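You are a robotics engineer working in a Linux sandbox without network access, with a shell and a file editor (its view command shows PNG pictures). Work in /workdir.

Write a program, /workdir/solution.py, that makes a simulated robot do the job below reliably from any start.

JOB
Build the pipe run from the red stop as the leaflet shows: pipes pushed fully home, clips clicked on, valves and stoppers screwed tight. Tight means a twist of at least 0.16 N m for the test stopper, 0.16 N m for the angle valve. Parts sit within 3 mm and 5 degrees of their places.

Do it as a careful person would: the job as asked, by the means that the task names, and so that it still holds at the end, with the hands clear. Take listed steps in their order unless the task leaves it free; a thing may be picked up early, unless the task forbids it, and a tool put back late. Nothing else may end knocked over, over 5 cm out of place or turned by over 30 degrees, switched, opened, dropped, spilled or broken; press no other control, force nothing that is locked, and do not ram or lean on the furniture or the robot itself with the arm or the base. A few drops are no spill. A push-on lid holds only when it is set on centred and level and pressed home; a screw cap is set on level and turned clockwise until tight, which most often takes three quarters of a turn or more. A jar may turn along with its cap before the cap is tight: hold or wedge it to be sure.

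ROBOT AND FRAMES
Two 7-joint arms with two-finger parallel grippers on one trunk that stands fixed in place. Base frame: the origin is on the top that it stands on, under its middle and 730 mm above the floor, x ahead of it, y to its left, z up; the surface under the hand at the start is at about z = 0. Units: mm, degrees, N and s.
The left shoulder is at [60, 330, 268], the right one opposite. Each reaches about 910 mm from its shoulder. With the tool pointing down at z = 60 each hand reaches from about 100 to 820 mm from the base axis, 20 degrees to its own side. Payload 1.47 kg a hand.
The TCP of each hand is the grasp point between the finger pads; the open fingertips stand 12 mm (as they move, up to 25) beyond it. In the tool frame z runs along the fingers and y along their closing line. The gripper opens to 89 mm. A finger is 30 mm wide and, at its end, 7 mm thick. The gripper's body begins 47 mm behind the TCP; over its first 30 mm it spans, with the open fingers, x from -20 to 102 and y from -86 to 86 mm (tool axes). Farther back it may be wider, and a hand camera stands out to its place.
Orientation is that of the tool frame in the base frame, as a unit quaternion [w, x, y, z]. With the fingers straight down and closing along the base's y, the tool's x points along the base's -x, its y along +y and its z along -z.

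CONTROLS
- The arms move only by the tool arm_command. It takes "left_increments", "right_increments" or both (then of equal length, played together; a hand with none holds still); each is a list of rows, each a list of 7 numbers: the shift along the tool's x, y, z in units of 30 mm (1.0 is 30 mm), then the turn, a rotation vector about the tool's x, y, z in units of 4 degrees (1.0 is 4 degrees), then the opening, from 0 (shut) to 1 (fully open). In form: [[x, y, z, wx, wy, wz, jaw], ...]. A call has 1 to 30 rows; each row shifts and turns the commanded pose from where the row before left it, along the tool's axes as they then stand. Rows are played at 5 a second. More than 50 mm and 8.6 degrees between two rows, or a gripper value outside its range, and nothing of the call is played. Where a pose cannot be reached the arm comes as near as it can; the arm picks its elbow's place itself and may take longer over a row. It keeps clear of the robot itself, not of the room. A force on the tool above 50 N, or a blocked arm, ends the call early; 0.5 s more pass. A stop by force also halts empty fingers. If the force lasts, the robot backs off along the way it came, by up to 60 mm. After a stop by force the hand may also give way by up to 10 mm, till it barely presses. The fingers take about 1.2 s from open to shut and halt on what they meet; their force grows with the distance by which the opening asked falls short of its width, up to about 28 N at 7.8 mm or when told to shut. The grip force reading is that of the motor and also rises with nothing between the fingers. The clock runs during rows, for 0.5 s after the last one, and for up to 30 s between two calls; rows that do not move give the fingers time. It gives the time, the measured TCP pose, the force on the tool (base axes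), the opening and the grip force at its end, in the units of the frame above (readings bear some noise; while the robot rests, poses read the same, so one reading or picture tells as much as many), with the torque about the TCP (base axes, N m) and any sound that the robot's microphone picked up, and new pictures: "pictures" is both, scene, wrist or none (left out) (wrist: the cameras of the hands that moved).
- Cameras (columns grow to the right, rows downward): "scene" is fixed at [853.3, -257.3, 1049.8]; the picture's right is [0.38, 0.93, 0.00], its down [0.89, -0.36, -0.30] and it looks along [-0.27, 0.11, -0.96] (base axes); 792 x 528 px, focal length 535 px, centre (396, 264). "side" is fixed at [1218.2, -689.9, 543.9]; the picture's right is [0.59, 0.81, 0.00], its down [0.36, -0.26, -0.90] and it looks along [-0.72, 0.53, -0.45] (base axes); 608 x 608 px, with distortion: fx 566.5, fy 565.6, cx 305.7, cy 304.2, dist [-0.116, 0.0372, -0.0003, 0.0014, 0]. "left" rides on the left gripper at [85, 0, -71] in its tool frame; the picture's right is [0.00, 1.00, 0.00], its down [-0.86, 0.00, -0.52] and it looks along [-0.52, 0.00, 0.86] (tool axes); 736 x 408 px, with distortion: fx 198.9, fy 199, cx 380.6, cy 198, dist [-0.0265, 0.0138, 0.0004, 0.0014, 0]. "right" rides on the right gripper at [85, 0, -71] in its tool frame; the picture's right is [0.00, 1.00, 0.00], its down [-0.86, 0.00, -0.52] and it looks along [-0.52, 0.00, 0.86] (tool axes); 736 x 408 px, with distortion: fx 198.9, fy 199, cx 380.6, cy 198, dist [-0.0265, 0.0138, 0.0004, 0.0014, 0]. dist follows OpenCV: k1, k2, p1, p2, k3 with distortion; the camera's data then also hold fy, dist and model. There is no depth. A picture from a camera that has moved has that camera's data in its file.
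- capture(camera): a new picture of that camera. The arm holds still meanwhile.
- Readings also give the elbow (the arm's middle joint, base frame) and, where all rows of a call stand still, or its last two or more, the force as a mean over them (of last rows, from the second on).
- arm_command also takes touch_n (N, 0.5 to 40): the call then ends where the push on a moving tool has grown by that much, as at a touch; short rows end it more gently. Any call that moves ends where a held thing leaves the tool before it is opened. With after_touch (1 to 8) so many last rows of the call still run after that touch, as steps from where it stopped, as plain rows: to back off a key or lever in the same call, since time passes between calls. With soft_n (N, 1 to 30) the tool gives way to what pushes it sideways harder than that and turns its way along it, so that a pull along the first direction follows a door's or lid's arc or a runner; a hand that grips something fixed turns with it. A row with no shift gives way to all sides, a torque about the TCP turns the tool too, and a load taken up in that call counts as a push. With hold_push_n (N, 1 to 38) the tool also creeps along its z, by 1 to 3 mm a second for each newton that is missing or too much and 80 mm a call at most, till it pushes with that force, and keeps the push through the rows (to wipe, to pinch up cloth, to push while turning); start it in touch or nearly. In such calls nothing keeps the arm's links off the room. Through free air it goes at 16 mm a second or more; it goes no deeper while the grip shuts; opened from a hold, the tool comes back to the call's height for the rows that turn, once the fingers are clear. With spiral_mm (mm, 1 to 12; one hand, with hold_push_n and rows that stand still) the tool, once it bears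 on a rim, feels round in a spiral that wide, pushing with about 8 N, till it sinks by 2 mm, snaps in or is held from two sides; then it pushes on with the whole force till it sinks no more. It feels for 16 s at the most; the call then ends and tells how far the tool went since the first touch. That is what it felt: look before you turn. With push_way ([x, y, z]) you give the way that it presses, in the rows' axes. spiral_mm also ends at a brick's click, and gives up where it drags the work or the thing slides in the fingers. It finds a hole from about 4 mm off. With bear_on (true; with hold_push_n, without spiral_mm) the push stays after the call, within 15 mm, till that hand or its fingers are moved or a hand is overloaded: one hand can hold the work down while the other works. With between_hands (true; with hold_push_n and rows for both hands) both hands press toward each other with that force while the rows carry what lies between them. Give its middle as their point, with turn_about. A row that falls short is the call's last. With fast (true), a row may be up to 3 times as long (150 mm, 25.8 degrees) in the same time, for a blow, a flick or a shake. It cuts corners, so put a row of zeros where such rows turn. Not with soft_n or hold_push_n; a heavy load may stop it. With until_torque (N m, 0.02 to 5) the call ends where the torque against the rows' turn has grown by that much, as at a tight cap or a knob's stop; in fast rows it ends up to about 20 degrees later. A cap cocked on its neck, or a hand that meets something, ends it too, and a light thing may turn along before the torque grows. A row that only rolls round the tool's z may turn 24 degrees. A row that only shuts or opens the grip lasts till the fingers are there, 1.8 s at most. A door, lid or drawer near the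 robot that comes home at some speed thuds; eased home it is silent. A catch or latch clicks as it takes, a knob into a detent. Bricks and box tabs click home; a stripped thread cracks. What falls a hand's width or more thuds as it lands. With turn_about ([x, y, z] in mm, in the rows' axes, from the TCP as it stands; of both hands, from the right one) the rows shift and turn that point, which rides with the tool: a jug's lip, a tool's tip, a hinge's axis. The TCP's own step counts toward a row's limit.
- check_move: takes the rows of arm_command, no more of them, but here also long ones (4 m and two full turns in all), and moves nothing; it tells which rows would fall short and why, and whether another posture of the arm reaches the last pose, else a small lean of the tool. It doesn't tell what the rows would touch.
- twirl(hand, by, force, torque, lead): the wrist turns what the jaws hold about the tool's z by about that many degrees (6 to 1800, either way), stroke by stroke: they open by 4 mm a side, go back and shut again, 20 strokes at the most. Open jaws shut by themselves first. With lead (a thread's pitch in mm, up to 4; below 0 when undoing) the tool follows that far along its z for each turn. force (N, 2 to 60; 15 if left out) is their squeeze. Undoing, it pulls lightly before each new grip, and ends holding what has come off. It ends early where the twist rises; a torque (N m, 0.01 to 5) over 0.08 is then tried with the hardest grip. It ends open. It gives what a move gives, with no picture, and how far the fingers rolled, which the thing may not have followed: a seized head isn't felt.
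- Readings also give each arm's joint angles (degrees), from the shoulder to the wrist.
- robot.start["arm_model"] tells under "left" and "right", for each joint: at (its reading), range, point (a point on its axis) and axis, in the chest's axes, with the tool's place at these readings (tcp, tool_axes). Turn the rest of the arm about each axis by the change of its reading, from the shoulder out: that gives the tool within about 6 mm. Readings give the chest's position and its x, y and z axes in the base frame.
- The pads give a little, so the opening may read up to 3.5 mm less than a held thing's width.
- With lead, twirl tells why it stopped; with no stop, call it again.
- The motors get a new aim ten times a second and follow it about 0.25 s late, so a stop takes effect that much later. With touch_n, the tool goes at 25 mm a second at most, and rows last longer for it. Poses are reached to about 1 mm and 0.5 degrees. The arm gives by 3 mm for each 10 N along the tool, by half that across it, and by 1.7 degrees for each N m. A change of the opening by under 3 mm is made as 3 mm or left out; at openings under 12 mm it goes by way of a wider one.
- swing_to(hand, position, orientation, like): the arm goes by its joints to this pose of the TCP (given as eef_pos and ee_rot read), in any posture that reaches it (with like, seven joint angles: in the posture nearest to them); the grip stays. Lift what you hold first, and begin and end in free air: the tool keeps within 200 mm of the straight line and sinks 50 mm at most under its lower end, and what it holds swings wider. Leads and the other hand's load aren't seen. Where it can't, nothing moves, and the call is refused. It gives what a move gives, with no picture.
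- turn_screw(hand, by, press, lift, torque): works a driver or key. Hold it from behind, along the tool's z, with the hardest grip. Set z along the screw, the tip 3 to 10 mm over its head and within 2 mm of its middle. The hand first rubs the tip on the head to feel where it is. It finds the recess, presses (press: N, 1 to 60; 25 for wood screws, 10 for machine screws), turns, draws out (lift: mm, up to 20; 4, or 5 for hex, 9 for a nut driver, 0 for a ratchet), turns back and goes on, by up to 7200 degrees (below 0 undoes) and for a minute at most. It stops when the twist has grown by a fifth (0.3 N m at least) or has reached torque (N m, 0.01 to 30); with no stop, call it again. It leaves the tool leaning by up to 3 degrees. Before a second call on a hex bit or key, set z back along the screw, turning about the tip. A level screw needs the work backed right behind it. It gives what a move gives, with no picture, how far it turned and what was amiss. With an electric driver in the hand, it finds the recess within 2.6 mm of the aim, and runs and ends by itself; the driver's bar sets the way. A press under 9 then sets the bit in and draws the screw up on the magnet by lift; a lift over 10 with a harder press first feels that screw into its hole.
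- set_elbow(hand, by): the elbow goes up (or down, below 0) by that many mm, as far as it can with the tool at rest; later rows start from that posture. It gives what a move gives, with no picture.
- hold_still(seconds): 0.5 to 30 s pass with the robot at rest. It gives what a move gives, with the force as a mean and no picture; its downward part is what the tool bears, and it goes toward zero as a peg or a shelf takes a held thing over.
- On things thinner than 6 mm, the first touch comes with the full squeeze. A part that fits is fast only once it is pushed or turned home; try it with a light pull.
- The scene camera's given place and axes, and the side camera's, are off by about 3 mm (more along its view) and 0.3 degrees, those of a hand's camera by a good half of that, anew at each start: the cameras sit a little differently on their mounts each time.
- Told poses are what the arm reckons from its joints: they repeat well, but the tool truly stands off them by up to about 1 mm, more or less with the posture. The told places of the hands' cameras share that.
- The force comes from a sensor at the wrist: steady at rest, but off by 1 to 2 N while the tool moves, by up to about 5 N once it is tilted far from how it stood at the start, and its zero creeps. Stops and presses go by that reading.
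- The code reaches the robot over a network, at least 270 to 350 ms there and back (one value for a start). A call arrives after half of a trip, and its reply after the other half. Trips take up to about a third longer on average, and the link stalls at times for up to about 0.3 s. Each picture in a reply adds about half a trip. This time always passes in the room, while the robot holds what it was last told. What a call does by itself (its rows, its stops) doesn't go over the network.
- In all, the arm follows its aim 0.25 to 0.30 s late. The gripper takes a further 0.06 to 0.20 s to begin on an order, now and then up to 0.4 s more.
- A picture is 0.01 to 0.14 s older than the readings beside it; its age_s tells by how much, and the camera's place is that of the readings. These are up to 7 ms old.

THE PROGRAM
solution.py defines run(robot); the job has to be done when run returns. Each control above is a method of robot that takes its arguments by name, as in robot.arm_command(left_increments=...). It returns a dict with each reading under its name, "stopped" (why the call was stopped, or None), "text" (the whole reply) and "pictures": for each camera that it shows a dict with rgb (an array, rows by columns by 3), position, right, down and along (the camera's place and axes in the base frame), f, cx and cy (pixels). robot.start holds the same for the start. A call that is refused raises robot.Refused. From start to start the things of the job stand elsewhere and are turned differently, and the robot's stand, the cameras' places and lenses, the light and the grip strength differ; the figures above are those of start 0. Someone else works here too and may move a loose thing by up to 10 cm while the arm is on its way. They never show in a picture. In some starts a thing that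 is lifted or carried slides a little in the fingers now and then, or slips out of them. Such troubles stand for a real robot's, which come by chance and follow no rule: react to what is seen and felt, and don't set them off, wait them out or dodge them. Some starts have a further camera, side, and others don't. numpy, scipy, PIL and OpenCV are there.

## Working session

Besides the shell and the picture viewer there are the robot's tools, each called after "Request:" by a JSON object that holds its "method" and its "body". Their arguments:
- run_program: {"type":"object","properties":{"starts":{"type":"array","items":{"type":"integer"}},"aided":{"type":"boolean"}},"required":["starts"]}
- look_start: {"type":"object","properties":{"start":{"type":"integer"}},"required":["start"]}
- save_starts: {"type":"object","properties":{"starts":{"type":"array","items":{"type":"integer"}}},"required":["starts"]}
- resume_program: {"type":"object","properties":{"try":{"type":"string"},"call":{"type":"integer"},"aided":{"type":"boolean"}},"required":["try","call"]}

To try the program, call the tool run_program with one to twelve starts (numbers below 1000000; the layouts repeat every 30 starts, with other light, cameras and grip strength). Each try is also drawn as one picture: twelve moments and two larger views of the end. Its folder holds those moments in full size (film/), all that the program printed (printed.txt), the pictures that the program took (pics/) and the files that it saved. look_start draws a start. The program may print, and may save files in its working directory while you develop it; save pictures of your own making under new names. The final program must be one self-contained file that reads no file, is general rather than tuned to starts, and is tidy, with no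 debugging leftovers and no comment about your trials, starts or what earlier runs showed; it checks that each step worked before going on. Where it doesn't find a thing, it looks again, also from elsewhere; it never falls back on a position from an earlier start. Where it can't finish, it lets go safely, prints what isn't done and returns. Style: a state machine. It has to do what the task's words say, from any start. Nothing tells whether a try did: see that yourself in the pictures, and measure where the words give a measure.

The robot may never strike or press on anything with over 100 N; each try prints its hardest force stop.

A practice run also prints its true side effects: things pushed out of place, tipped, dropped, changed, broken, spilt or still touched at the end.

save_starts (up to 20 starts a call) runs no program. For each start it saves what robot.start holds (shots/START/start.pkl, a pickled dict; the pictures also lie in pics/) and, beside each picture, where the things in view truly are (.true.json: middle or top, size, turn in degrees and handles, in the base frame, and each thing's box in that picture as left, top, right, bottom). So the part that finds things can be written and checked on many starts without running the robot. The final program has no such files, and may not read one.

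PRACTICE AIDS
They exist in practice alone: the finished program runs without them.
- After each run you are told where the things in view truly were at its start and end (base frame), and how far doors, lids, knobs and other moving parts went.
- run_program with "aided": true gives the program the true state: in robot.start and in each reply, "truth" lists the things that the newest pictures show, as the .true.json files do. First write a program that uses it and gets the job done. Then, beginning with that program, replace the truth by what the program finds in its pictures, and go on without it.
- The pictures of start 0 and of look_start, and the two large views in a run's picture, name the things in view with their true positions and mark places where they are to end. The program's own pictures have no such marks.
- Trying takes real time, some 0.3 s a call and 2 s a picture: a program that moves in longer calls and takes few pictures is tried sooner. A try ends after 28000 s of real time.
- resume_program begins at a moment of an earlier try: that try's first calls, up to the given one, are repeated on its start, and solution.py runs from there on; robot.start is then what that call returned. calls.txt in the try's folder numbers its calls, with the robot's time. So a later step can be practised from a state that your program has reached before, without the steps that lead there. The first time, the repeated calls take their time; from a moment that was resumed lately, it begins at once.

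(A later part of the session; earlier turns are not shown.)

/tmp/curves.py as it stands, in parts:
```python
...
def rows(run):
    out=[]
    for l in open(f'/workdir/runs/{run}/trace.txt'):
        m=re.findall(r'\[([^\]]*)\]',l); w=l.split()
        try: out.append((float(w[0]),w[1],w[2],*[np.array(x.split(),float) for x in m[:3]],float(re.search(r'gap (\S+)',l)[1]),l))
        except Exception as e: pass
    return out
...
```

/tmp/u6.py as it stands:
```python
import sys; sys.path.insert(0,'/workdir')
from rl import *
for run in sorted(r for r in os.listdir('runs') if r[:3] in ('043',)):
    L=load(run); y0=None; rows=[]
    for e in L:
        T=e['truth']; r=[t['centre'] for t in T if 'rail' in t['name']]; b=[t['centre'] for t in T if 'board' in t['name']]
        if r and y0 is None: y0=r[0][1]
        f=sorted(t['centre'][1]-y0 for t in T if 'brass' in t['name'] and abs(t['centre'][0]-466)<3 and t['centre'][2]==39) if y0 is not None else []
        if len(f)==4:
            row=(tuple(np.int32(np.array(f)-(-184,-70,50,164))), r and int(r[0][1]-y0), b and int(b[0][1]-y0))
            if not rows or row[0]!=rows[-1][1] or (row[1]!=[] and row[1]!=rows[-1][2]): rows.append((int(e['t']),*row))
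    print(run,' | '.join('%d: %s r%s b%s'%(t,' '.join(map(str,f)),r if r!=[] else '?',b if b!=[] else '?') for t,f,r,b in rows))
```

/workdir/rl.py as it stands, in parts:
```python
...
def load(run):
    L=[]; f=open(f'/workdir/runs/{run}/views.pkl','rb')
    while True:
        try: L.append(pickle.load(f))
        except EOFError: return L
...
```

```bash
cd /workdir; ls runs/043_start150; cat runs/043_start150/printed.txt | tail -30; ls runs/043_start150/*.txt; grep -n "creep\|measure\|verify" runs/043_start150/log.txt | cut -c1-180
```

```text
calls.txt
film
film.png
log.txt
pics
printed.txt
solution.py
trace.txt
views.pkl
clip 1: stopped in row 1 (right hand): the held thing left the tool; the commanded pose is now the measured one
valve on tee 2: stopped in row 6 (left hand): the held thing left the tool; the commanded pose is now the measured one
The pipe run is built.
runs/043_start150/calls.txt
runs/043_start150/log.txt
runs/043_start150/printed.txt
runs/043_start150/trace.txt
28:  verify plain 1.09 [ 0.9 -0.5  0.2] [ 0.  -0.3  0.5] #17 at [ 465. -303.   40.] err [0.1 0.5 0.5] tilt 0/0
50:  measure elbow [-190.3   -1.    16.3] #25 at [ 467. -305.   39.] err [1.1 0.1 0.4] tilt 0/0
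51:  verify plain 1.08 [-0.2 -1.5 -0.4] [ 1.8 -0.1 -1.2] #25 at [ 467. -251.   36.] err [ 0.4  0.9 -0.2] tilt 2/6
70:  verify plain 1.02 [ 0.2 -0.4  0.5] [ 0.2 -0.1 -0.2] #33 at [ 466. -192.   40.] err [ 0.  -0.4  0.9] tilt 0/0
91:  measure tee [-70.7  -0.8  16.5] #41 at [ 467. -192.   40.] err [1.3 1.  0.6] tilt 0/0
92:  verify plain 1.20 [-0.3 -0.6 -0.2] [-0.1 -0.1 -0.3] #41 at [ 467. -132.   36.] err [ 0.7  0.7 -0. ] tilt 0/6
119:  verify plain 0.68 [ 0.1 -0.7  0.6] [-0.5 -0.1  1.2] #53 at [466. -72.  39.] err [0.4 0.6 0.1] tilt 1/0
140:  measure tee [48.3 -0.4 16.6] #61 at [467. -74.  39.] err [ 0.6  0.3 -0. ] tilt 0/0
141:  verify plain 1.20 [ 0.1 -0.8 -0.1] [ 0.5  0.9 -1. ] #61 at [467. -14.  35.] err [-0.3  0.4 -0.6] tilt 1/11
160:  verify plain 0.95 [ 0.  -1.1  0.5] [ 0.8  0.3 -0.1] #69 at [467.  39.  40.] err [ 0.9 -0.7  0.8] tilt 1/0
170:  ! right stopped in row 1 (right hand): the held thing left the tool; the commanded pose is now the measured one @1055
171:SETBACK stopped in row 1 (right hand): the held thing left the tool; the commanded pose is now the measured one @1055/1971
208:  verify plain 0.76 [ 0.3 -0.3 -0.4] [-0.1 -0.1 -0.1] #86 at [ 466. -253.   34.] err [ 0.2  0.4 -0. ] tilt 0/0
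269:  verify plain 0.74 [ 0.2 -0.2 -0. ] [-0.   0.5  0.9] #106 at [ 466. -133.   34.] err [0.3 0.4 0.3] tilt 1/0
298:  verify plain 0.70 [-0.5 -0.5  0.1] [-0.6  1.1 -0.1] #116 at [467. -13.  34.] err [ 0.9 -0.3  0.3] tilt 1/0
327:  measure tee [-67.5  -0.3  16.5] #126 at [ 466. -193.   40.] err [ 0.3 -0.1  0.6] tilt 0/0
333:  creep 2.9
335:  measure tee [-70.   -0.   16.5] #129 at [ 466. -193.   40.] err [ 0.1 -0.3  0.8] tilt 0/0
336:  verify plain 0.99 [-0.2 -0.1 -0. ] [ -0.3   0.1 -60.6] #129 at [ 469. -192.   84.] err [ 0.2 -0.6  0.7] tilt 0/0
366:  ! left stopped in row 6 (left hand): the held thing left the tool; the commanded pose is now the measured one @1884
367:SETBACK stopped in row 6 (left hand): the held thing left the tool; the commanded pose is now the measured one @1884/3124
423:  measure tee [45.2 -0.  16.6] #156 at [466. -73.  40.] err [0.2 0.3 1.1] tilt 0/0
430:  creep -1.5
432:  measure tee [51.1  0.3 16.5] #159 at [466. -70.  40.] err [-0.2  0.7  0.6] tilt 0/0
433:  verify plain 0.77 [ 0.5 -0.4  0.1] [ -1.1  -0.1 121.4] #159 at [463. -72.  84.] err [-6.  -0.3  0.6] tilt 1/0
476:  measure elbow [-190.2   -0.4   16.3] #174 at [ 466. -307.   39.] err [-0.2  0.3 -0.1] tilt 0/0
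483:  creep 0.6
485:  measure elbow [-189.5   -0.3   16.2] #177 at [ 466. -306.   40.] err [-0.7  0.3  0.5] tilt 0/0
486:  verify plain 1.06 [-0.1  0.   0.7] [-0.1 -0.2 -1.1] #177 at [ 466. -312.   75.] err [-0.8  0.1  1.2] tilt 0/0
531:  measure elbow [168.    0.1  16.5] #192 at [466.  43.  40.] err [0.2 0.3 1. ] tilt 0/0
538:  creep 2.9
540:  measure elbow [175.8  -0.2  16.4] #195 at [466.  47.  40.] err [0.4 0.4 0.5] tilt 0/0
541:  verify plain 0.84 [-0.1  0.2  0.1] [0.2 0.1 0.3] #195 at [466.  53.  75.] err [0.1 0.2 0.6] tilt 0/0
544:  measure elbow [175.3  -0.1  16.3] #198 at [466.  47.  39.] err [0.3 0.3 0.1] tilt 0/0
545:  creep of the run 6.8
547:  measure elbow [168.3   0.6  16.3] #201 at [466.  40.  39.] err [-0.4  1.1  0.1] tilt 0/0
548:  creep of the run -0.2
```

```bash
cd /workdir; export OMP_NUM_THREADS=1 OPENBLAS_NUM_THREADS=1; python /tmp/u6.py | cut -c1-900; cat rl.py; cat src/d_vision.py
```

```text
043_start132 1010: -3 -3 -4 -4 r-3 b? | 1698: -3 -3 -3 -3 r-3 b-2 | 1925: -3 -2 -2 -2 r-3 b? | 2213: -2 -2 -2 -2 r-3 b-2 | 2752: -2 -3 -3 -3 r-3 b? | 2817: -3 -4 -4 -5 r-3 b?
043_start136 1041: -3 -3 -4 -4 r-2 b-2 | 1968: -2 -3 -3 -3 r-2 b-2 | 2201: -2 -3 -1 -1 r-2 b? | 2431: -2 -2 -1 -1 r-2 b-2 | 2641: -2 -2 -1 0 r-2 b? | 2715: -3 -4 -4 -5 r-3 b?
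043_start138 1032: -3 -3 -4 -4 r-2 b-2 | 1129: -2 -3 -4 -4 r-2 b-2 | 1288: -2 -3 -3 -4 r-2 b-2 | 1607: -2 -2 -3 -3 r-2 b-2 | 1832: -2 -3 -2 -2 r-2 b? | 2033: -2 -2 -2 -2 r-2 b? | 2255: -2 -3 -3 -3 r-2 b-2
043_start139 1072: -3 -3 -4 -4 r-3 b? | 1305: -3 -3 -4 -4 r-2 b-2 | 1625: -2 -3 -3 -3 r-2 b-2 | 1964: -2 -3 -2 -2 r-2 b? | 2174: -2 -2 -2 -2 r-2 b-2 | 2401: -2 -3 -3 -3 r-2 b?
043_start141 1394: -4 -4 -4 -5 r-3 b-2 | 1618: -3 -4 -4 -5 r-3 b-2 | 2150: -3 -3 -3 -3 r-3 b-2 | 2609: -2 -3 -3 -3 r-3 b? | 2872: -2 -3 -3 -2 r-3 b-2
043_start142 1257: -3 -3 -4 -3 r-2 b? | 1475: -2 -3 -3 -3 r-2 b-2 | 2093: -2 -2 -1 -2 r-2 b-2 | 2325: -2 -2 -1 -1 r-2 b? | 2545: -1 -2 -1 -1 r-2 b-2 | 2834: -1 -2 -1 2 r-2 b? | 2900: -3 -3 -4 -5 r-2 b?
043_start143 1030: -2 -3 -4 -4 r-2 b-2 | 1408: -2 -3 -3 -4 r-2 b? | 1832: -2 -2 -3 -3 r-2 b-2 | 2060: -2 -2 -2 -1 r-2 b? | 2270: -1 -1 -1 -1 r-2 b-2 | 2562: -3 -3 -4 -5 r-2 b-2
043_start145 1048: -3 -4 -4 -5 r-3 b-2 | 1176: -3 -3 -4 -4 r-3 b-2 | 2122: -3 -3 -3 -4 r-3 b-2 | 2426: -3 -3 -4 -3 r-3 b? | 2656: -2 -2 -3 -3 r-3 b-2 | 2873: -2 -2 -3 0 r-3 b? | 2941: -3 -4 -4 -5 r-3 b?
043_start146 1024: -3 -3 -4 -4 r-2 b-2 | 1761: -2 -3 -3 -3 r-2 b-2 | 1991: -2 -2 -1 -1 r-2 b? | 2194: -1 -1 -1 -1 r-2 b-2 | 2410: -1 -1 -1 0 r-2 b-2 | 2479: -3 -3 -4 -4 r-2 b-2
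043_start147 1072: -3 -3 -4 -4 r-3 b-2 | 1766: -3 -3 -3 -3 r-3 b-2 | 2006: -3 -3 -2 -2 r-3 b? | 2252: -2 -2 -2 -2 r-3 b-2 | 2484: -2 -2 -3 -3 r-3 b?
043_start150 1013: -3 -3 -4 -4 r-3 b-2 | 1752: -3 -3 -3 -3 r-3 b-2 | 2219: -3 -3 -1 -1 r-2 b? | 2503: -2 -2 -1 -1 r-2 b-2 | 2821: -2 -2 -1 3 r-2 b? | 2893: -3 -3 -4 -5 r-3 b?
043_start152 1052: -3 -4 -4 -5 r-3 b-2 | 1272: -3 -3 -4 -5 r-3 b? | 1439: -3 -4 -4 -5 r-3 b? | 1598: -3 -3 -4 -4 r-3 b-2 | 1874: -3 -3 -3 -4 r-3 b? | 2112: -2 -3 0 0 r-3 b? | 2407: -2 -2 0 0 r-3 b-2 | 2659: -2 -2 -1 0 r-3 b? | 2732: -3 -4 -4 -5 r-3 b?
from dv import *
def load(run):
    L=[]; f=open(f'/workdir/runs/{run}/views.pkl','rb')
    while True:
        try: L.append(pickle.load(f))
        except EOFError: return L
def picture(run,e):
    fs=sorted(glob.glob(f'/workdir/runs/{run}/pics/*_left.png')+glob.glob(f'/workdir/runs/{run}/pics/*_right.png')); fs=sorted([f for f in fs if '/000_' not in f],key=lambda f:int(os.path.basename(f).split('_')[0]))
    p=Picture(dict(e['cam'],rgb=np.ascontiguousarray(cv2.imread(fs[e['n']-1])[:,:,::-1]))); p.cover(Shape(*finger_prisms(e['gap'])).at(e['pose'])); return p


# ------------------------------------------------------------------- vision

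def sample(image, pixels):
    """The image's values at sub-pixel places; zero outside."""
    pixels = np.float32(pixels - 0.5)
    values = cv2.remap(image, pixels.reshape(len(pixels), -1, 2), None, cv2.INTER_LINEAR)
    return values.reshape(*pixels.shape[:-1], *image.shape[2:])


class Picture:
    """A camera's picture, with the direction and strength of the edges in it."""

    def __init__(self, data):
        self.rgb, self.eye = data["rgb"], np.array(data["position"], float)
        self.axes = np.array([data["right"], data["down"], data["along"]], float)
        self.focal = np.array([data["f"], data.get("fy", data["f"])])
        self.centre, self.lens = np.array([data["cx"], data["cy"]]), data.get("dist", np.zeros(5))
        smooth = cv2.GaussianBlur(np.float32(self.rgb), (0, 0), 0.7)
        gx, gy = (cv2.Scharr(smooth, -1, *order, scale=1 / 32) for order in ((1, 0), (0, 1)))
        self.grain = np.dstack([dot(gx, gx) - dot(gy, gy), 2 * dot(gx, gy), dot(gx, gx) + dot(gy, gy)])
        self.faint = 6 * np.median(self.grain[..., 2]) + 6
        self.clear = np.ones(self.rgb.shape[:2], np.float32)

    def project(self, points):
        seen = (points - self.eye) @ self.axes.T
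        x, y = np.moveaxis(np.clip(seen[..., :2] / np.maximum(seen[..., 2:], 1), -2.5, 2.5), -1, 0)
        k1, k2, p1, p2, k3 = self.lens
        r = x * x + y * y
        scale = 1 + r * (k1 + r * (k2 + r * k3)) + 2 * (p1 * y + p2 * x)
        return self.centre + self.focal * np.stack([x * scale + p2 * r, y * scale + p1 * r], -1)

    def cover(self, prisms):
        """Leaves out what these prisms hide."""
        for prism in prisms:
            hull = cv2.convexHull(np.int32(self.project(corners(prism))))
            cv2.fillConvexPoly(self.clear, hull, 0)
            cv2.polylines(self.clear, [hull], True, 0, 5)

    def expect(self, shape, pose):
        """Where a shape's edges should show: points, pixels, doubled directions, and weights in pixels."""
        points, tangents, lengths = shape.edges(pose, self.eye)
        pixels = self.project(points)
        du, dv = (self.project(points + 0.1 * tangents) - pixels).T * 10
        size = np.hypot(du, dv) + 1e-6
        directions = np.c_[dv * dv - du * du, -2 * du * dv] / size[:, None] ** 2
        return points, tangents, pixels, directions, lengths * size * sample(self.clear, pixels)

    def match(self, shape, pose, reach):
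        """Looks across each expected edge for a real one within about reach pixels.

        Returns the points, the directions across, the distances in mm, how well each fits (0 to 1), and the weights.
        """
        points, tangents, pixels, directions, weights = self.expect(shape, pose)
        across = unit(np.cross(tangents, points - self.eye))
        stride = self.project(points + across) - pixels
        per_mm = np.linalg.norm(stride, axis=1) + 1e-6
        steps = np.arange(-np.ceil(2.5 * reach) - 1, np.ceil(2.5 * reach) + 2)
        grain = sample(self.grain, pixels[:, None] + steps[:, None] * (stride / per_mm[:, None])[:, None])
        energy = np.maximum(dot(grain[..., :2], directions[:, None]), 0)
        before, here, after = np.sqrt(energy[:, :-2]), np.sqrt(energy[:, 1:-1]), np.sqrt(energy[:, 2:])
        peak = (here > before) & (here >= after)
        offsets = steps[1:-1] + peak * (after - before) / np.maximum(4 * here - 2 * before - 2 * after, 1e-6)
        energy, total = energy[:, 1:-1], grain[:, 1:-1, 2] + 1e-6
        fits = peak * (energy / total) ** 3 * energy / (energy + self.faint) * np.exp(-(offsets / reach) ** 2 / 2)
        best = np.arange(len(points)), np.argmax(fits * here ** 0.25, axis=1)
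        return points, across, offsets[best] / per_mm, fits[best], weights


FREE = (20, 20, 20, 30, 30, 30)


def refine(shape, pose, pictures, slack=FREE, about=None, reaches=(3, 2, 2, 1.4, 1, 1, 0.8, 0.8)):
    """Draws a shape's pose onto the edges in the pictures.

    slack says how far it is likely to be off along and round the axes of the frame about, or of the shape.
    """
    about = pose @ shift(*shape.middle) if about is None else about
    own, slack, change = inv(about) @ pose, np.array(slack, float), np.zeros(6)
    for reach in reaches:
        matches = [picture.match(shape, pose, reach) for picture in pictures]
        points, across, distances, fits, weights = map(np.concatenate, zip(*matches))
        levers = np.radians(np.cross(points - about[:3, 3], across))
        rows = np.c_[across @ about[:3, :3], levers @ about[:3, :3]] * slack
        weighted = rows.T * fits * weights / 4
        step = np.linalg.solve(weighted @ rows + np.eye(6), weighted @ distances - change)
        change += step
        about = about @ shift(*(step * slack)[:3]) @ spin((step * slack)[3:])
        pose = about @ own
    return pose


def support(shape, pose, pictures):
    """The share of a shape's edges that the pictures bear out, and the evidence in its favour in pixels."""
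    fits, weights = map(np.concatenate, zip(*(picture.match(shape, pose, 0.8)[3:] for picture in pictures)))
    return fits @ weights / (weights.sum() + 30), (fits - 0.16) @ weights


def locate(shape, poses, pictures, *options):
    """Refines each of the poses and returns the one that the pictures bear out best."""
    return max((refine(shape, pose, pictures, *options) for pose in poses), key=lambda pose: support(shape, pose, pictures)[1])


def search(shape, rotations, place, pictures, count, coarse=2):
    """Slides the shape about the place in each of the rotations; returns the poses that lie best on the edges."""
    half = 36 // coarse
    offsets = np.mgrid[-20:21:2, -20:21:2, -14:15:3.5].reshape(3, -1).T
    poses = shift(*place) @ rotations @ shift(*-shape.middle)
    scores = np.zeros((len(poses), len(offsets)), np.float32)
    for picture in pictures:
        field = picture.grain[..., :2] * (picture.clear / (picture.grain[..., 2] + picture.faint))[..., None]
        field = cv2.resize(field, None, fx=1 / coarse, fy=1 / coarse, interpolation=cv2.INTER_AREA)
        padded = np.pad(field, [[half], [half], [0]])
        windows = np.lib.stride_tricks.sliding_window_view(padded, (2 * half + 1,) * 2, axis=(0, 1))
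        slides = (picture.project(place + offsets) - picture.project(place)) / coarse + half + 0.5
        for score, pose in zip(scores, poses):
            _, _, pixels, directions, weights = picture.expect(shape, pose)
            u, v = np.clip(np.int32(pixels / coarse), 0, np.array(field.shape[1::-1]) - 1).T
            votes = np.tensordot(np.float32(directions * weights[:, None]), windows[v, u], 2)
            score += sample(votes, slides) - 0.3 / coarse * weights.sum()
    return [moved(poses[k], offsets[scores[k].argmax()]) for k in np.argsort(-scores.max(1))[:count]]
```

```bash
cd /workdir; export OMP_NUM_THREADS=1 OPENBLAS_NUM_THREADS=1; cat > /tmp/u7.py <<'E'
import sys; sys.path.insert(0,'/workdir')
from rl import *
for run in sorted(r for r in os.listdir('runs') if r[:3] in ('043',)):
    L=load(run); rows=[]; last={}
    for e in L:
        for t in e['truth']:
            for k in ('rail','board'):
                if k in t['name']:
                    v=tuple(t['centre'][:2])
                    if last.get(k)!=v: rows.append('%d %s %s'%(e['t'],k[0],v)); last[k]=v
    print(run,' | '.join(rows))
    seen={}
    for e in L[-12:]:
        for t in e['truth']:
            if 'brass' in t['name']: seen[round(t['centre'][1]/40)]=t
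    print('    ',[(t['name'][:12],t['centre'],t.get('turn'),t.get('tilt')) for t in seen.values()])
print(L[-1]['truth'])
E
python /tmp/u7.py | cut -c1-2500
```

```text
043_start132 18 r (465.0, -20.0) | 18 b (535.0, -20.0) | 317 r (466.0, -21.0) | 317 b (535.0, -21.0) | 414 r (466.0, -22.0) | 902 b (535.0, -22.0) | 1010 r (466.0, -23.0) | 1173 b (536.0, -22.0) | 2629 b (535.0, -22.0)
     [('brass elbow', [466.0, -207.0, 39.0], None, 1), ('brass tee', [466.0, -94.0, 39.0], None, 0), ('brass tee', [466.0, 26.0, 39.0], None, 0), ('brass elbow', [466.0, 141.0, 39.0], None, 0), ('brass elbow', [465.0, 139.0, 39.0], None, 0)]
043_start136 17 r (465.0, -20.0) | 17 b (535.0, -20.0) | 314 r (465.0, -21.0) | 317 b (535.0, -21.0) | 613 r (466.0, -22.0) | 950 b (536.0, -22.0) | 2715 r (466.0, -23.0)
     [('brass elbow', [467.0, -207.0, 39.0], None, 1), ('brass tee', [467.0, -94.0, 39.0], None, 0), ('brass tee', [466.0, 26.0, 39.0], None, 0), ('brass elbow', [466.0, 144.0, 39.0], None, 0), ('brass elbow', [466.0, 139.0, 39.0], None, 0)]
043_start138 19 r (465.0, 80.0) | 24 b (535.0, 80.0) | 315 r (466.0, 79.0) | 319 b (535.0, 79.0) | 413 r (465.0, 79.0) | 606 r (466.0, 78.0) | 921 b (536.0, 78.0)
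     [('brass elbow', [466.0, -106.0, 39.0], None, 0), ('brass tee', [467.0, 7.0, 39.0], None, 0), ('brass tee', [466.0, 127.0, 39.0], None, 0), ('brass elbow', [466.0, 241.0, 39.0], None, 0)]
043_start139 18 r (465.0, 80.0) | 18 b (535.0, 80.0) | 311 r (466.0, 79.0) | 314 b (535.0, 79.0) | 418 r (466.0, 78.0) | 741 b (535.0, 78.0) | 982 b (536.0, 78.0) | 1072 r (466.0, 77.0) | 1305 r (466.0, 78.0)
     [('brass elbow', [466.0, -106.0, 39.0], None, 0), ('brass tee', [466.0, 7.0, 39.0], None, 0), ('brass tee', [466.0, 127.0, 39.0], None, 0), ('brass elbow', [466.0, 241.0, 39.0], None, 0)]
043_start141 18 r (465.0, 80.0) | 23 b (535.0, 80.0) | 200 r (465.0, 79.0) | 410 r (466.0, 79.0) | 414 b (535.0, 79.0) | 727 r (466.0, 78.0) | 1025 b (535.0, 78.0) | 1163 r (466.0, 77.0) | 1163 b (536.0, 78.0)
     [('brass elbow', [466.0, -106.0, 39.0], None, 0), ('brass tee', [466.0, 7.0, 39.0], None, 0), ('brass tee', [466.0, 127.0, 39.0], None, 0), ('brass elbow', [466.0, 242.0, 39.0], None, 0)]
043_start142 19 r (465.0, 30.0) | 19 b (535.0, 30.0) | 360 r (465.0, 29.0) | 363 b (535.0, 29.0) | 734 r (466.0, 28.0) | 1171 b (536.0, 28.0)
     [('brass elbow', [467.0, -157.0, 39.0], None, 0), ('brass tee', [467.0, -43.0, 39.0], None, 0), ('brass tee', [466.0, 76.0, 39.0], None, 0), ('brass elbow', [465.0, 189.0, 39.0], None, 0)]
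043_start143 17 r (465.0, 80.0) | 17 b (535.0, 80.0) | 335 r (465.0, 79.0) | 338 b (535.0, 79.0) | 634 r (466.0, 78.0) | 919 b (535.0, 78.0)
     [('brass elbow', [466.0, -107.0, 39.0], None, 1), ('brass tee', [466.0, 7.0, 39.0], None, 0), ('brass tee', [466.0, 126.0, 39.0], None, 0), ('brass elbow', [465.0, 239.0, 39.0], None, 0)]
043_start145 17 r (465.0, -20.0) | 17 b (535.0, -20.0) | 344 r (465.0, -21.0) | 347 b (535.0, -21.0) | 644 r (466.0, -22.0) | 647 b (535.0, -22.0) | 935 r (466.0, -23.0) | 939 b (536.0, -22.0)
     [('brass elbow', [467.0, -207.0, 39.0], None, 0), ('brass tee', [466.0, -94.0, 39.0], None, 0), ('brass tee', [466.0, 26.0, 39.0], None, 0), ('brass elbow', [466.0, 144.0, 39.0], None, 0), ('brass elbow', [466.0, 139.0, 39.0], None, 0)]
043_start146 17 r (465.0, 80.0) | 21 b (535.0, 80.0) | 287 r (466.0, 79.0) | 290 b (535.0, 79.0) | 387 r (465.0, 79.0) | 631 r (466.0, 78.0) | 934 b (536.0, 78.0)
     [('brass elbow', [467.0, -107.0, 39.0], None, 0), ('brass tee', [467.0, 7.0, 39.0], None, 0), ('brass tee', [466.0, 126.0, 39.0], None, 0), ('brass elbow', [466.0, 240.0, 39.0], None, 0)]
043_start147 18 r (465.0, -20.0) | 18 b (535.0, -20.0) | 329 r (465.0, -21.0) | 332 b (535.0, -21.0) | 434 r (466.0, -21.0) | 650 r (466.0, -22.0) | 978 b (535.0, -22.0) | 1072 r (466.0, -23.0) | 2488 b (536.0, -22.0)
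     [('brass elbow', [466.0, -206.0, 39.0], None, 0), ('brass tee', [465.0, -92.0, 39.0], None, 0), ('brass tee', [467.0, 27.0, 39.0], None, 0), ('brass elbow', [466.0, 141.0, 39.0], None, 0)]
043_start150 20 r (465.0, -120.0) | 20 b (535.0, -120.0) | 314 r (465.0, -121.0) | 314 b (535.0, -121.0) | 592 r (466.0, -122.0) | 904 r (466.0, -123.0) | 907 b (535.0, -122.0) | 1388 b (536.0, -122.0) | 2219 r (466.0, -122.0) | 2893 r (466.0, -123.0)
     [('brass elbow', [467.0, -307.0, 39.0], None, 0), ('brass tee', [466.0, -193.0, 39.0], None, 0), ('brass tee', [466.0, -74.0, 39.0], None, 0), ('brass elbow', [466.0, 39.0, 39.0], None, 0)]
043_start152 22 r (465.0, -120.0) | 22 b (535.0, -120.0) | 334 r (465.0, -121.0) | 338 b (535.0, -121.0) | 621 r (466.0, -122.0) | 625 b (535.0, -122.0) | 942 r (466.0, -123.0)
     [('brass elbow', [466.0, -307.0, 39.0], None, 0), ('brass tee', [466.0, -194.0, 39.0], None, 0), ('brass tee', [466.0, -74.0, 39.0], None, 0), ('brass elbow', [466.0, 39.0, 39.0], None, 0)]
[{'name': 'brass elbow', 'centre': [466.0, -307.0, 39.0], 'size': [48.0, 44.0, 46.0], 'yaw': 90.0, 'tilt': 0, 'foot_top_z': [16.0, 62.0]}, {'name': 'copper pipe', 'centre': [466.0, -253.0, 36.0], 'size': [95.0, 15.0, 15.0], 'yaw': 90.0, 'tilt': 6, 'foot_top_z': [28.0, 44.0]}, {'name': 'brass tee', 'centre': [466.0, -194.0, 39.0], 'size': [60.0, 44.0, 46.0], 'yaw': -90.0, 'tilt': 0, 'foot_top_z': [16.0, 62.0]}, {'name': 'copper pipe', 'centre': [466.0, -134.0, 36.0], 'size': [95.0, 15.0, 15.0], 'yaw': 90.0, 'tilt': 7, 'foot_top_z': [27.0, 44.0]}, {'name': 'brass tee', 'centre': [466.0, -74.0, 39.0], 'size': [60.0, 44.0, 46.0], 'yaw': 90.0, 'tilt': 0, 'foot_top_z': [16.0, 62.0]}, {'name': 'copper pipe', 'centre': [466.0, -15.0, 36.0], 'size': [95.0, 15.0, 15.0], 'yaw': -90.0, 'tilt':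 11, 'foot_top_z': [27.0, 45.0]}, {'name': 'brass elbow', 'centre': [466.0, 39.0, 39.0], 'size': [48.0, 44.0, 46.0], 'yaw': -89.0, 'tilt': 0, 'foot_top_z': [16.0, 62.0]}, {'name': 'pipe clip', 'centre': [466.0, -253.0, 34.0], 'size': [16.0, 43.0, 36.0], 'yaw': -90.0, 'tilt': 0, 'foot_top_z': [16.0, 52.0]}, {'name': 'pipe clip', 'centre': [466.0, -133.0, 34.0], 'size': [16.0, 43.0, 36.0], 'yaw': -90.0, 'tilt': 0, 'foot_top_z': [16.0, 52.0]}, {'name': 'pipe clip', 'centre': [466.0, -13.0, 34.0], 'size': [16.0, 43.0, 36.0], 'yaw': 88.0, 'tilt': 0, 'foot_top_z': [16.0, 52.0]}, {'name': 'test stopper', 'centre': [466.0, -313.0, 74.0], 'size': [29.0, 29.0, 44.0], 'yaw': -16.0, 'tilt': 0, 'foot_top_z': [52.0, 96.0]}, {'name': 'angle valve', 'centre': [465.0, -191.0, 83.0], 'size': [30.0, 37.0, 62.0], 'yaw': -152.0, 'tilt': 0, 'foot_top_z': [52.0, 114.0]}, {'name': 'angle valve', 'centre': [468.0, -71.0, 83.0], 'size': [30.0, 37.0, 62.0], 'yaw': 153.0, 'tilt': 0, 'foot_top_z': [52.0, 114.0]}, {'name': 'test stopper', 'centre': [465.0, 45.0, 74.0], 'size': [29.0, 29.0, 44.0], 'yaw': 95.0, 'tilt': 0, 'foot_top_z': [52.0, 96.0]}, {'name': 'pipe run job board', 'centre': [535.0, -122.0, 14.0], 'size': [800.0, 360.0, 28.0], 'yaw': 90.0, 'tilt': 0, 'foot_top_z': [0.0, 28.0]}, {'name': 'mounting rail', 'centre': [466.0, -123.0, 23.0], 'size': [444.0, 54.0, 22.0], 'yaw': 90.0, 'tilt': 0, 'foot_top_z': [12.0, 34.0]}]
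```

```bash
cd /workdir; cat src/t_valve.py src/t_clip.py; cat dv.py; grep -n "SET_DOWN clip 2" -B12 -A8 runs/043_start142/log.txt | cut -c1-220 | head -120
```

```text
def run(robot):
    l, r = arms(robot)
    l.opening = 0
    for k in range(12):
        l.move(l.aim @ spin(Z, 3), rest=2); print(l.read('moment'), l.force(), l.gap(), [x for x in l.readings['text'].split('\n') if 'heard' in x])
    truth(l, 'valve', 'tee')


def run(robot):
    l, r = arms(robot)
    T = placed(spin(Z, -20) @ DOWN, [571, 180, 12 + 36 - 14 + 24])
    l.move(moved(T, Z * 90)); show(l, 'over'); l.call('set_elbow', hand='left', by=150); show(l, 'elbow')
    l.move(moved(T, Z * 40)); snap(l, 'c0')
    l.settle(moved(T, Z * 20)); print(l.feel(-20 * Z)); l.grip(0); show(l, 'grip'); snap(l, 'c1')
    l.nudge(Z * 70)
    S = placed(spin(Z, -89.6) @ DOWN, [467.3, 66, T[2, 3] + 4])
    l.move(moved(S, Z * 70)); l.settle(moved(S, Z * 40)); show(l, 'above'); snap(l, 'c2')
    truth(l, 'clip')
    print(l.feel(-45 * Z, 3)); show(l, 'touch')
    for k in range(22):
        l.nudge(-1.5 * Z, rest=2); show(l, 'push')
        if l.force()[2] > 38: break
    truth(l, 'clip')
    l.nudge(Z * l.force()[2] / 2.6, rest=2); show(l, 'relax')
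    for k in range(3):
        l.nudge(Z * 1, rest=2); show(l, 'pull')
    l.nudge(-3 * Z)
    l.grip(60); l.nudge(Z * 50); snap(l, 'c3')
    truth(l, 'clip')
    pad()
import sys,os
def build(*mods):
    g={'__name__':'dv'}
    exec(''.join(open(f'/workdir/src/{m}.py').read() for m in mods),g); return g
globals().update(build('a_base','b_shapes','c_models','d_vision','e_survey','f_kinds','g_world','h_planner','i_hand','j_job','dev'))
from vlib import *
def draw(p,items,ctr=None,sc=4,half=50,dots=True):
    if ctr is None: ctr=apply(items[0][1],items[0][0].middle)
    m=p.project(np.array(ctr,float))
    A=np.array([[sc,0,sc*(half-m[0]+.5)-.5],[0,sc,sc*(half-m[1]+.5)-.5]])
    im=cv2.warpAffine(p.rgb[:,:,::-1],A,(int(2*half*sc),int(2*half*sc)),flags=cv2.INTER_CUBIC)
    for shape,pose in items if dots else []:
        P,_,d,f,w=p.match(shape,pose,0.8)
        for q,ff,ww in zip((p.project(P)-m+half)*sc-.5,f,w):
            if ww>0.05 and np.abs(q).max()<3000: cv2.circle(im,(int(q[0]*16),int(q[1]*16)),int(10+sc*2),(0,255,0) if ff>.3 else (255,0,255),-1,cv2.LINE_AA,4)
    return im
from scipy.spatial import cKDTree
def fitdims(fn,q,samples,slack,iters=6,zero_mean=None,prior=2.0,reaches=(2,1.4,1,1,.8,.8),about=None):
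    """samples: list of [pose, pictures]; q dict of dims"""
    names=list(q); q={k:v+0.013*np.sin(i*1.7+1) for i,(k,v) in enumerate(q.items())}; slack=np.array(slack,float)
    P0=[s[0].copy() for s in samples]
    for it in range(iters):
        M=fn(**q); tree=cKDTree(M.points); D=[]
        for n in names:
            for eps in (1e-4,-1e-4):
                M2=fn(**{**q,n:q[n]+eps})
                if len(M2.points)==len(M.points): break
            D.append((M2.points-M.points)/eps if len(M2.points)==len(M.points) else 0*M.points)
        D=np.array(D); H=np.eye(len(names))/prior**2; b=np.zeros(len(names)); back=[]
        for s in samples:
            pose,pics=s[:2]
            P,A,d,f,w=map(np.concatenate,zip(*[p.match(M,pose,reaches[min(it,len(reaches)-1)]) for p in pics]))
            i=tree.query(apply(inv(pose),P))[1]; Al=A@pose[:3,:3]
            Jq=np.einsum('knj,nj->nk',D[:,i],Al); Jp=np.c_[Al,np.radians(np.cross(M.points[i]-M.middle,Al))]*slack; W=f*w/4
            Hp=inv((Jp.T*W)@Jp+np.eye(6)); C=(Jq.T*W)@Jp; bp=(Jp.T*W)@d
            H+=(Jq.T*W)@Jq-C@Hp@C.T; b+=(Jq.T*W)@d-C@Hp@bp; back.append((Hp,C,bp))
        if zero_mean is not None:
            m=np.mean([(inv(p0)@s[0])[:3,3]+(slack*(Hp@bp))[:3] for s,p0,(Hp,C,bp) in zip(samples,P0,back)],0); G=np.mean([-(slack[:,None]*(Hp@C.T))[:3] for Hp,C,bp in back],0)
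            H+=zero_mean*G.T@G; b+=-zero_mean*G.T@m
        dq=np.linalg.solve(H,b)
        for n,x in zip(names,dq): q[n]+=x
        for s,(Hp,C,bp) in zip(samples,back):
            st=slack*(Hp@(bp-C.T@dq)); s[0]=s[0]@shift(*M.middle)@shift(*st[:3])@spin(st[3:])@shift(*-M.middle)
    M=fn(**q); sd=np.sqrt(np.diag(inv(H)))
    print({n:(round(float(q[n]),2)) for n in names},'sd',sd.round(2),'support %.3f'%np.mean([support(M,*s[:2])[0] for s in samples]))
    return q
278-PLAN clip 2 @1497/2570
279-  hop clip right cost 8.9 final True width 43 lean 60 -> 30 [-19.   0.  47.] to [467.  18.  16.]
280-PICK clip 2 @1497/2570
281-  part moved [-1.3 -0.8 -0.8]
282-  hover plain 1.07 [ 0.5 -0.   0. ] leeway 6.0 #109 at [625. -17.  20.] err [-0.5 -1.4 -0.2] tilt 90/90
283-  gap 42.8 [0.3 0.  0.5] 27.0
284-  drawn in 22 [-30.   0.  -0.] [-0.4 -0.2 -0.8]
285-CARRY clip 2 @1523/2597
286-  glide off 17 [0. 1. 0.]
287-  in hand firm plain 0.77 ev 157 [-0.3  0.  -0.1] [ 0.1 -0.4 -0.2] #110 at [466.  17.  88.] err [0.5 0.5 0.1] tilt 0/2
288-  in hand slid plain 0.77 ev 157 [-0.3  0.1  0. ] [ 0.2 -1.  -0.2] #110 at [467.  17.  88.] err [0.5 0.2 0.2] tilt 1/2
289-  target moved [1.5 1.2 0.5]
290:SET_DOWN clip 2 @1538/2622
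291-  landed 8.9 [-0.4 -0.1 -0.3] [-0.6 -0. ]
292-CARRY clip 2 @1545/2632
293-  in hand firm plain 0.74 ev 148 [-0.1 -0.   0.1] [ 0.1 -0.2  0.1] #111 at [469.  18.  88.] err [-0.1 -0.   0.3] tilt 0/2
294-  in hand slid plain 0.73 ev 146 [ 0.2 -0.   0. ] [ 0.3 -1.   0.2] #111 at [469.  18.  88.] err [-0.1 -0.   0.4] tilt 1/2
295-  target moved [-0.2  0.4 -0.2]
296:SET_DOWN clip 2 @1549/2640
297-  landed 9.4 [-0.8  0.3  0.5] [-0.5  0.6]
298-CARRY clip 2 @1556/2652
299-  in hand firm plain 0.71 ev 140 [-0.  -0.   0.1] [ 0.1 -0.1  0.1] #112 at [469.  19.  88.] err [0.5 0.2 0.4] tilt 0/2
300-  in hand slid plain 0.71 ev 139 [-0.1 -0.   0.2] [ 0.2 -0.3  0.2] #112 at [468.  19.  88.] err [0.5 0.  0.4] tilt 0/2
301-  target moved [0.2 0.1 0.1]
302:SET_DOWN clip 2 @1560/2660
303-  landed 9.8 [-1.  -0.1  0.8] [-0.6  0. ]
304-SETBACK the clip did not sink into its place @1566/2672
305-RECOVER clip 2 @1566/2672
306-CARRY clip 2 @1568/2675
307-  in hand firm plain 0.72 ev 143 [0.3 0.  0.7] [0.1 0.  0.4] #113 at [625. -18.  78.] err [-0.4 -1.6  1.7] tilt 89/85
308-  in hand slid plain 0.95 ev 204 [0.5 0.1 2.4] [ 0.2 -4.2  0.4] #113 at [625. -17.  76.] err [-0.  -1.2 -0. ] tilt 85/85
309-  in hand firm plain 0.96 ev 207 [0.  0.1 0.1] [ 0.2 -0.1  0.2] #114 at [625. -16.  80.] err [-0.2 -1.1 -0.3] tilt 85/85
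310-  in hand slid plain 0.97 ev 209 [-0.   0.1  0.2] [ 0.3 -0.3  0.3] #114 at [625. -16.  80.] err [-0.2 -1.1 -0.4] tilt 85/85
311-  target moved [-2.  -0.8 -0.2]
312:SET_DOWN clip 2 @1588/2709
313-  landed 3.6 [0.2 0.  1. ] [-0.1  0. ]
314-FIND clip 2 @1602/2725
315-  recognise white clip plain 1.02 ev 862  #117 at [624. -17.  21.] err [ 1.  -0.2  0.5] tilt 89/90
316-PLAN clip 2 @1616/2742
317-  hop clip right cost 9.9 final True width 43 lean 60 -> 30 [19.  0. 47.] to [466.  18.  16.]
318-PICK clip 2 @1616/2743
319-  part moved [-1.3 -0.7 -0.9]
320-  hover plain 1.04 [ 0.2 -0.1  0. ] leeway 6.0 #118 at [623. -18.  20.] err [-0.1 -1.  -0.3] tilt 90/90
321-  gap 42.8 [ 0.1 -0.1  0.4] 27.6
322-  drawn in 22 [-28.   0.  -0.] [-0.3  0.2 -0.9]
323-CARRY clip 2 @1642/2769
324-  glide off 17 [-0. -1.  0.]
325-  in hand firm plain 0.71 ev 140 [-0.1 -0.  -0.1] [ 0.3  0.4 -0.1] #119 at [466.  19.  88.] err [ 0.4  0.6 -0.1] tilt 1/0
326-  in hand slid plain 0.73 ev 146 [-0.4 -0.  -0.2] [ 0.4  1.7 -0. ] #119 at [466.  19.  88.] err [ 0.4  0.8 -0.1] tilt 2/0
327-  target moved [1.5 1.2 0.4]
328:SET_DOWN clip 2 @1657/2793
329-  landed 5.0 [-1.2  0.1 -0.5] [-0.3 -0.1]
330-CARRY clip 2 @1665/2807
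331-  in hand firm plain 0.64 ev 121 [-0.1 -0.  -0.1] [0.1 0.4 0.1] #120 at [469.  20.  88.] err [ 0.7 -0.1  0.3] tilt 1/1
332-  in hand slid plain 0.65 ev 125 [-0.4  0.  -0.1] [0.3 1.5 0.3] #120 at [469.  20.  88.] err [0.6 0.  0.2] tilt 2/1
333-  target moved [-0.3 -1.1  0.2]
334:SET_DOWN clip 2 @1669/2814
335-  landed 0.7 [-0.9 -0.3  0.7] [-1.2  0.2]
336-DRIVE clip 2 @1683/2834
337-  ! right heard: snap @1702
338-  pressed -1.6 [-2.8 -2.7 14.4] snaps 1
339-VERIFY clip 2 @1706/2868
340-  verify plain 0.69 [-0.4  0.   0.3] [ 0.4  1.  -1.6] #123 at [467.  17.  34.] err [ 1.  -0.6  0.3] tilt 1/0
341-FIND clip 3 @1715/2881
342-  recognise white clip plain 1.08 ev 944  #126 at [659. 181.  20.] err [ 0.1 -0.7 -0. ] tilt 90/90
```

```bash
cd /workdir; export OMP_NUM_THREADS=1 OPENBLAS_NUM_THREADS=1; grep -h "target moved" -B4 -A3 runs/04[23]*/log.txt | grep -A3 "target moved" | awk '/target moved/{t=$0} /SET_DOWN/{s=$2" "$3} /landed/{print s, t, $0}' | grep clip | cut -c1-120 | sort | head -90
```

```text
clip 1   target moved [ 0.   1.2 -0.4]   landed 3.4 [ 0.1 -0.4 -0.1] [-0.   0.2]
clip 1   target moved [ 0.  -0.  -0.3]   landed 5.2 [ 1.1  0.4 -0.4] [0.4 0.5]
clip 1   target moved [ 0.1  0.2 -0.2]   landed -2.2 [0.4 0.6 1. ] [-0.4 -0. ]
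clip 1   target moved [ 0.1 -0.8 -0.2]   landed 1.6 [-0.2 -0.1  0.3] [0.2 0.1]
clip 1   target moved [ 0.1 -1.2 -0.4]   landed 1.1 [ 0.1 -0.3  0.7] [0.2 0.3]
clip 1   target moved [ 0.2  0.3 -0.2]   landed -0.6 [ 0.2 -0.2  0.8] [-0.2 -0. ]
clip 1   target moved [ 0.2 -0.7 -0.4]   landed 1.6 [-0.1 -0.7  1. ] [ 0.4 -0.6]
clip 1   target moved [ 0.2 -2.7 -0.8]   landed 1.5 [-0.1  0.2  1.2] [0.1 0.6]
clip 1   target moved [ 0.3 -0.1  0. ]   landed 4.4 [ 1.6 -0.1 -0.6] [ 0.5 -0.2]
clip 1   target moved [ 0.4  0.  -0.1]   landed 1.1 [-0.6 -0.4  0.4] [-0.  -0.2]
clip 1   target moved [ 0.4  0.  -0.2]   landed 1.4 [-0.2 -0.1  0.8] [0.6 0.3]
clip 1   target moved [ 0.5 -0.8 -0.1]   landed 1.3 [-0.3 -0.2  1. ] [ 0.5 -0.3]
clip 1   target moved [ 0.5 -2.6 -0.4]   landed 0.9 [-0.7  0.   1. ] [-0.4  0.6]
clip 1   target moved [ 0.6 -0.5 -0.3]   landed 1.7 [-0.7  0.8  0.5] [-0.5 -0.2]
clip 1   target moved [ 0.7 -1.8 -0.1]   landed 2.0 [0.  0.2 1. ] [-0.2 -0. ]
clip 1   target moved [ 1.  -2.4 -0.8]   landed 4.9 [-1.1 -0.3 -0.3] [-0.2 -0.4]
clip 1   target moved [ 1.1  0.1 -0.2]   landed 1.4 [-0.1 -0.6  0.7] [-0.1 -0.1]
clip 1   target moved [ 1.1 -1.8 -0.1]   landed 0.9 [-0.5  0.5  1.2] [0.2 0.4]
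clip 1   target moved [ 1.5 -0.8  0.2]   landed 1.2 [-0.9 -0.5  0.6] [-0.1  0.1]
clip 1   target moved [-0.   0.1  0. ]   landed 2.2 [-2.7  1.   1.3] [-0.4  1.4]
clip 1   target moved [-0.   0.2 -0.4]   landed 1.5 [ 0.1 -0.3  0.7] [-0.   0.3]
clip 1   target moved [-0.   0.3 -0.1]   landed 1.2 [ 0.  -0.1  0.8] [0.4 0.2]
clip 1   target moved [-0.1  0.6 -0.5]   landed 2.5 [-0.4 -0.1  0.8] [0.4 0.1]
clip 1   target moved [-0.1  0.8 -0.8]   landed 1.3 [-0.4 -0.3  0.6] [0.2 0.9]
clip 1   target moved [-0.1 -1.5  0. ]   landed 1.1 [-0.4  0.7  0.8] [-0.1 -0.1]
clip 1   target moved [-0.2  1.6 -0.2]   landed 1.3 [ 0.  -0.5  0.6] [ 0.6 -0.5]
clip 1   target moved [-0.2 -0.  -0.2]   landed 1.1 [ 0.  -0.2  0.6] [0.7 0.3]
clip 1   target moved [-0.2 -0.1 -0.3]   landed 1.2 [0.1 0.2 0.7] [ 0.3 -0.5]
clip 1   target moved [-0.3  0.1 -0. ]   landed 9.1 [ 1.3 -0.1  0.8] [0.4 0.4]
clip 1   target moved [-0.3 -0.4  0.1]   landed 1.1 [-0.3 -0.3  1. ] [ 0.4 -0.7]
clip 1   target moved [-0.3 -1.9  0.5]   landed 0.4 [0.2 0.1 0.6] [0.7 0.3]
clip 1   target moved [-0.4  0.5 -1.1]   landed 0.4 [0.5 0.  0.8] [ 0.4 -0.4]
clip 1   target moved [-0.4 -0.5 -0.4]   landed 3.1 [0.  0.2 0.5] [0.1 0.1]
clip 1   target moved [-0.5  0.6 -0. ]   landed -0.9 [-0.5 -0.1  1. ] [ 0.4 -0.4]
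clip 1   target moved [-0.5 -0.3 -0. ]   landed 1.6 [-0.9  0.1  0.5] [0.6 0.7]
clip 1   target moved [-0.6 -0.5 -0.6]   landed 1.9 [0.2 0.  0.2] [ 0.1 -0.1]
clip 1   target moved [-0.6 -2.3 -1.4]   landed 2.0 [-0.4  0.1  1.1] [0.8 0.3]
clip 1   target moved [-0.7  0.1  0.6]   landed -0.4 [ 0.1 -0.1  0.7] [-0.3 -0.3]
clip 1   target moved [-0.7 -0.3 -0.3]   landed 1.1 [-0.1 -0.3  1. ] [0.1 0. ]
clip 1   target moved [-0.7 -1.  -0.3]   landed 0.0 [-0.1 -0.2  1.1] [-0.1 -0.3]
clip 1   target moved [-1.  -0.3  0.2]   landed 0.2 [-0.2  0.1  0.7] [-0.7 -0.1]
clip 1   target moved [-1.4 -0.5  0.6]   landed 1.0 [ 0.5 -0.6  0.5] [0.6 0.1]
clip 1   target moved [-1.4 -0.7 -0.4]   landed -0.3 [0.3 0.2 0.9] [ 0.9 -0.7]
clip 1   target moved [-1.6  0.4  0.8]   landed -1.1 [-0.1 -0.1  0.8] [0.2 0.1]
clip 1   target moved [-2.4 -1.5 -0.1]   landed -0.7 [0.4 0.  1. ] [0.1 0. ]
clip 1   target moved [0.1 1.4 0.2]   landed 4.0 [0.3 0.4 0.5] [ 0.1 -0.5]
clip 1   target moved [0.2 0.2 0.1]   landed 11.0 [-0.6  0.1  0.1] [-0.5  0.2]
clip 1   target moved [0.3 0.  0.3]   landed 0.5 [-0.1  0.   1. ] [0.5 0.1]
clip 2   target moved [ 0.  -0.1 -0.1]   landed 3.7 [-2.4  1.9  0.2] [-0.7  1.7]
clip 2   target moved [ 0.  -0.6  0.1]   landed 3.6 [-1.2  0.5  0. ] [-0.5  0.8]
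clip 2   target moved [ 0.1  0.9 -0.2]   landed 0.5 [-0.1 -0.4  1.1] [0.2 0.6]
clip 2   target moved [ 0.1  1.1 -0.6]   landed 2.2 [-0.1 -0.3  0.6] [-0.1 -0.1]
clip 2   target moved [ 0.1 -0.  -0.4]   landed 1.5 [0.2 0.  0.7] [ 0.1 -0.5]
clip 2   target moved [ 0.1 -0.5 -0. ]   landed 0.9 [ 0.1 -0.8  0.5] [0.1 0.4]
clip 2   target moved [ 0.3 -0.  -0.1]   landed 0.7 [ 0.5 -0.5  1.1] [0.9 0.3]
clip 2   target moved [ 0.4 -1.  -0.3]   landed 1.5 [0.1 0.9 0.9] [-0.3  0.4]
clip 2   target moved [ 0.4 -1.6  0.4]   landed 0.4 [0.7 2.2 1. ] [0.2 1.5]
clip 2   target moved [ 0.5  1.4 -1.2]   landed 3.1 [-0.7  0.7  0.6] [-0.8  0.1]
clip 2   target moved [ 0.5 -0.2 -0.8]   landed -0.5 [-0.1 -0.2  0.7] [ 0.  -0.5]
clip 2   target moved [ 0.5 -0.6 -0.3]   landed 0.4 [-0.4 -0.3  0.9] [-0.3  0.3]
clip 2   target moved [ 0.6  0.5 -0.6]   landed 5.4 [-0.9  1.6  0.1] [-0.6  0.8]
clip 2   target moved [ 0.6  0.6 -0.2]   landed 9.0 [0.1 0.2 0.1] [-0.3  0.2]
clip 2   target moved [ 0.6 -0.5  0.2]   landed 0.4 [-0.1  0.4  0.8] [ 0.2 -0.2]
clip 2   target moved [ 0.7 -0.6  0.1]   landed 1.6 [-0.5  1.2  0.3] [-0.1  0.3]
clip 2   target moved [ 0.9  0.9 -0.3]   landed 1.1 [-0.2 -0.3  0.8] [ 0.4 -0.3]
clip 2   target moved [ 0.9 -0.5 -0.3]   landed 9.9 [-0.9 -0.2  0.5] [ 0.  -0.2]
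clip 2   target moved [ 2.3 -0.9 -0.7]   landed 1.3 [-0.1 -0.1  1.2] [-0.  -0.2]
clip 2   target moved [ 2.4 -2.6 -0.4]   landed 10.6 [-0.9  0.1  0.7] [-0.2 -0.2]
clip 2   target moved [-0.   1.6 -0.5]   landed 2.4 [-0.3 -0.5  0.6] [ 0.  -0.4]
clip 2   target moved [-0.  -0.8 -0.1]   landed 1.0 [-0.8  0.4  0.3] [0.1 0.5]
clip 2   target moved [-0.1  1.  -0.5]   landed 1.0 [-0.2 -0.1  0.6] [ 0.5 -0.4]
clip 2   target moved [-0.1 -1.3  0.4]   landed -0.0 [0.7 0.1 0.8] [0.1 0.1]
clip 2   target moved [-0.2  0.1 -0.2]   landed 9.7 [-0.3  0.   0.1] [-0.4 -0.1]
clip 2   target moved [-0.2  0.4 -0.2]   landed 9.4 [-0.8  0.3  0.5] [-0.5  0.6]
clip 2   target moved [-0.2 -1.4 -1.2]   landed 0.4 [0.  0.2 0.5] [ 0.6 -0.7]
clip 2   target moved [-0.3  0.1 -0.1]   landed 3.9 [-1.  -0.2  0. ] [-0.  -0.1]
clip 2   target moved [-0.3  1.  -0.3]   landed 0.7 [-0.2 -0.7  0.2] [-0.  -0.4]
clip 2   target moved [-0.3 -1.1  0.2]   landed 0.7 [-0.9 -0.3  0.7] [-1.2  0.2]
clip 2   target moved [-0.4  0.1  0.1]   landed 1.2 [-0.2 -0.5  0.9] [0.1 0. ]
clip 2   target moved [-0.4  1.6 -0.7]   landed 0.9 [-0.2 -0.1  0.9] [ 0.8 -0.2]
clip 2   target moved [-0.4  1.8 -0.2]   landed 1.4 [-0.6  0.1  0.9] [ 0.2 -0.4]
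clip 2   target moved [-0.4 -0.4 -0.9]   landed -0.2 [ 0.6 -0.6  0.8] [ 0.4 -0.4]
clip 2   target moved [-0.4 -0.5 -0.6]   landed 0.7 [-0.1  0.   0.7] [-0.   0.5]
clip 2   target moved [-0.4 -0.6 -0.4]   landed 2.3 [-0.2  0.6  0.4] [ 0.3 -0.4]
clip 2   target moved [-0.4 -0.6 -1.2]   landed 2.9 [-0.3 -0.2  1.2] [0.2 0.3]
clip 2   target moved [-0.5  0.3 -0.3]   landed 0.7 [ 0.2 -0.3  0.5] [0.4 0.4]
clip 2   target moved [-0.8  1.1 -1.3]   landed 1.3 [0.1 0.2 0.7] [ 0.5 -0.1]
clip 2   target moved [-0.8 -0.  -0.5]   landed 1.2 [ 0.3 -0.1  1.2] [0.4 0. ]
clip 2   target moved [-0.8 -0.4  0.4]   landed 0.4 [0.3 0.3 0.9] [0.3 0.2]
clip 2   target moved [-1.  -0.4 -0.5]   landed 0.9 [ 0.3 -0.1  0.6] [ 0.4 -0.1]
```

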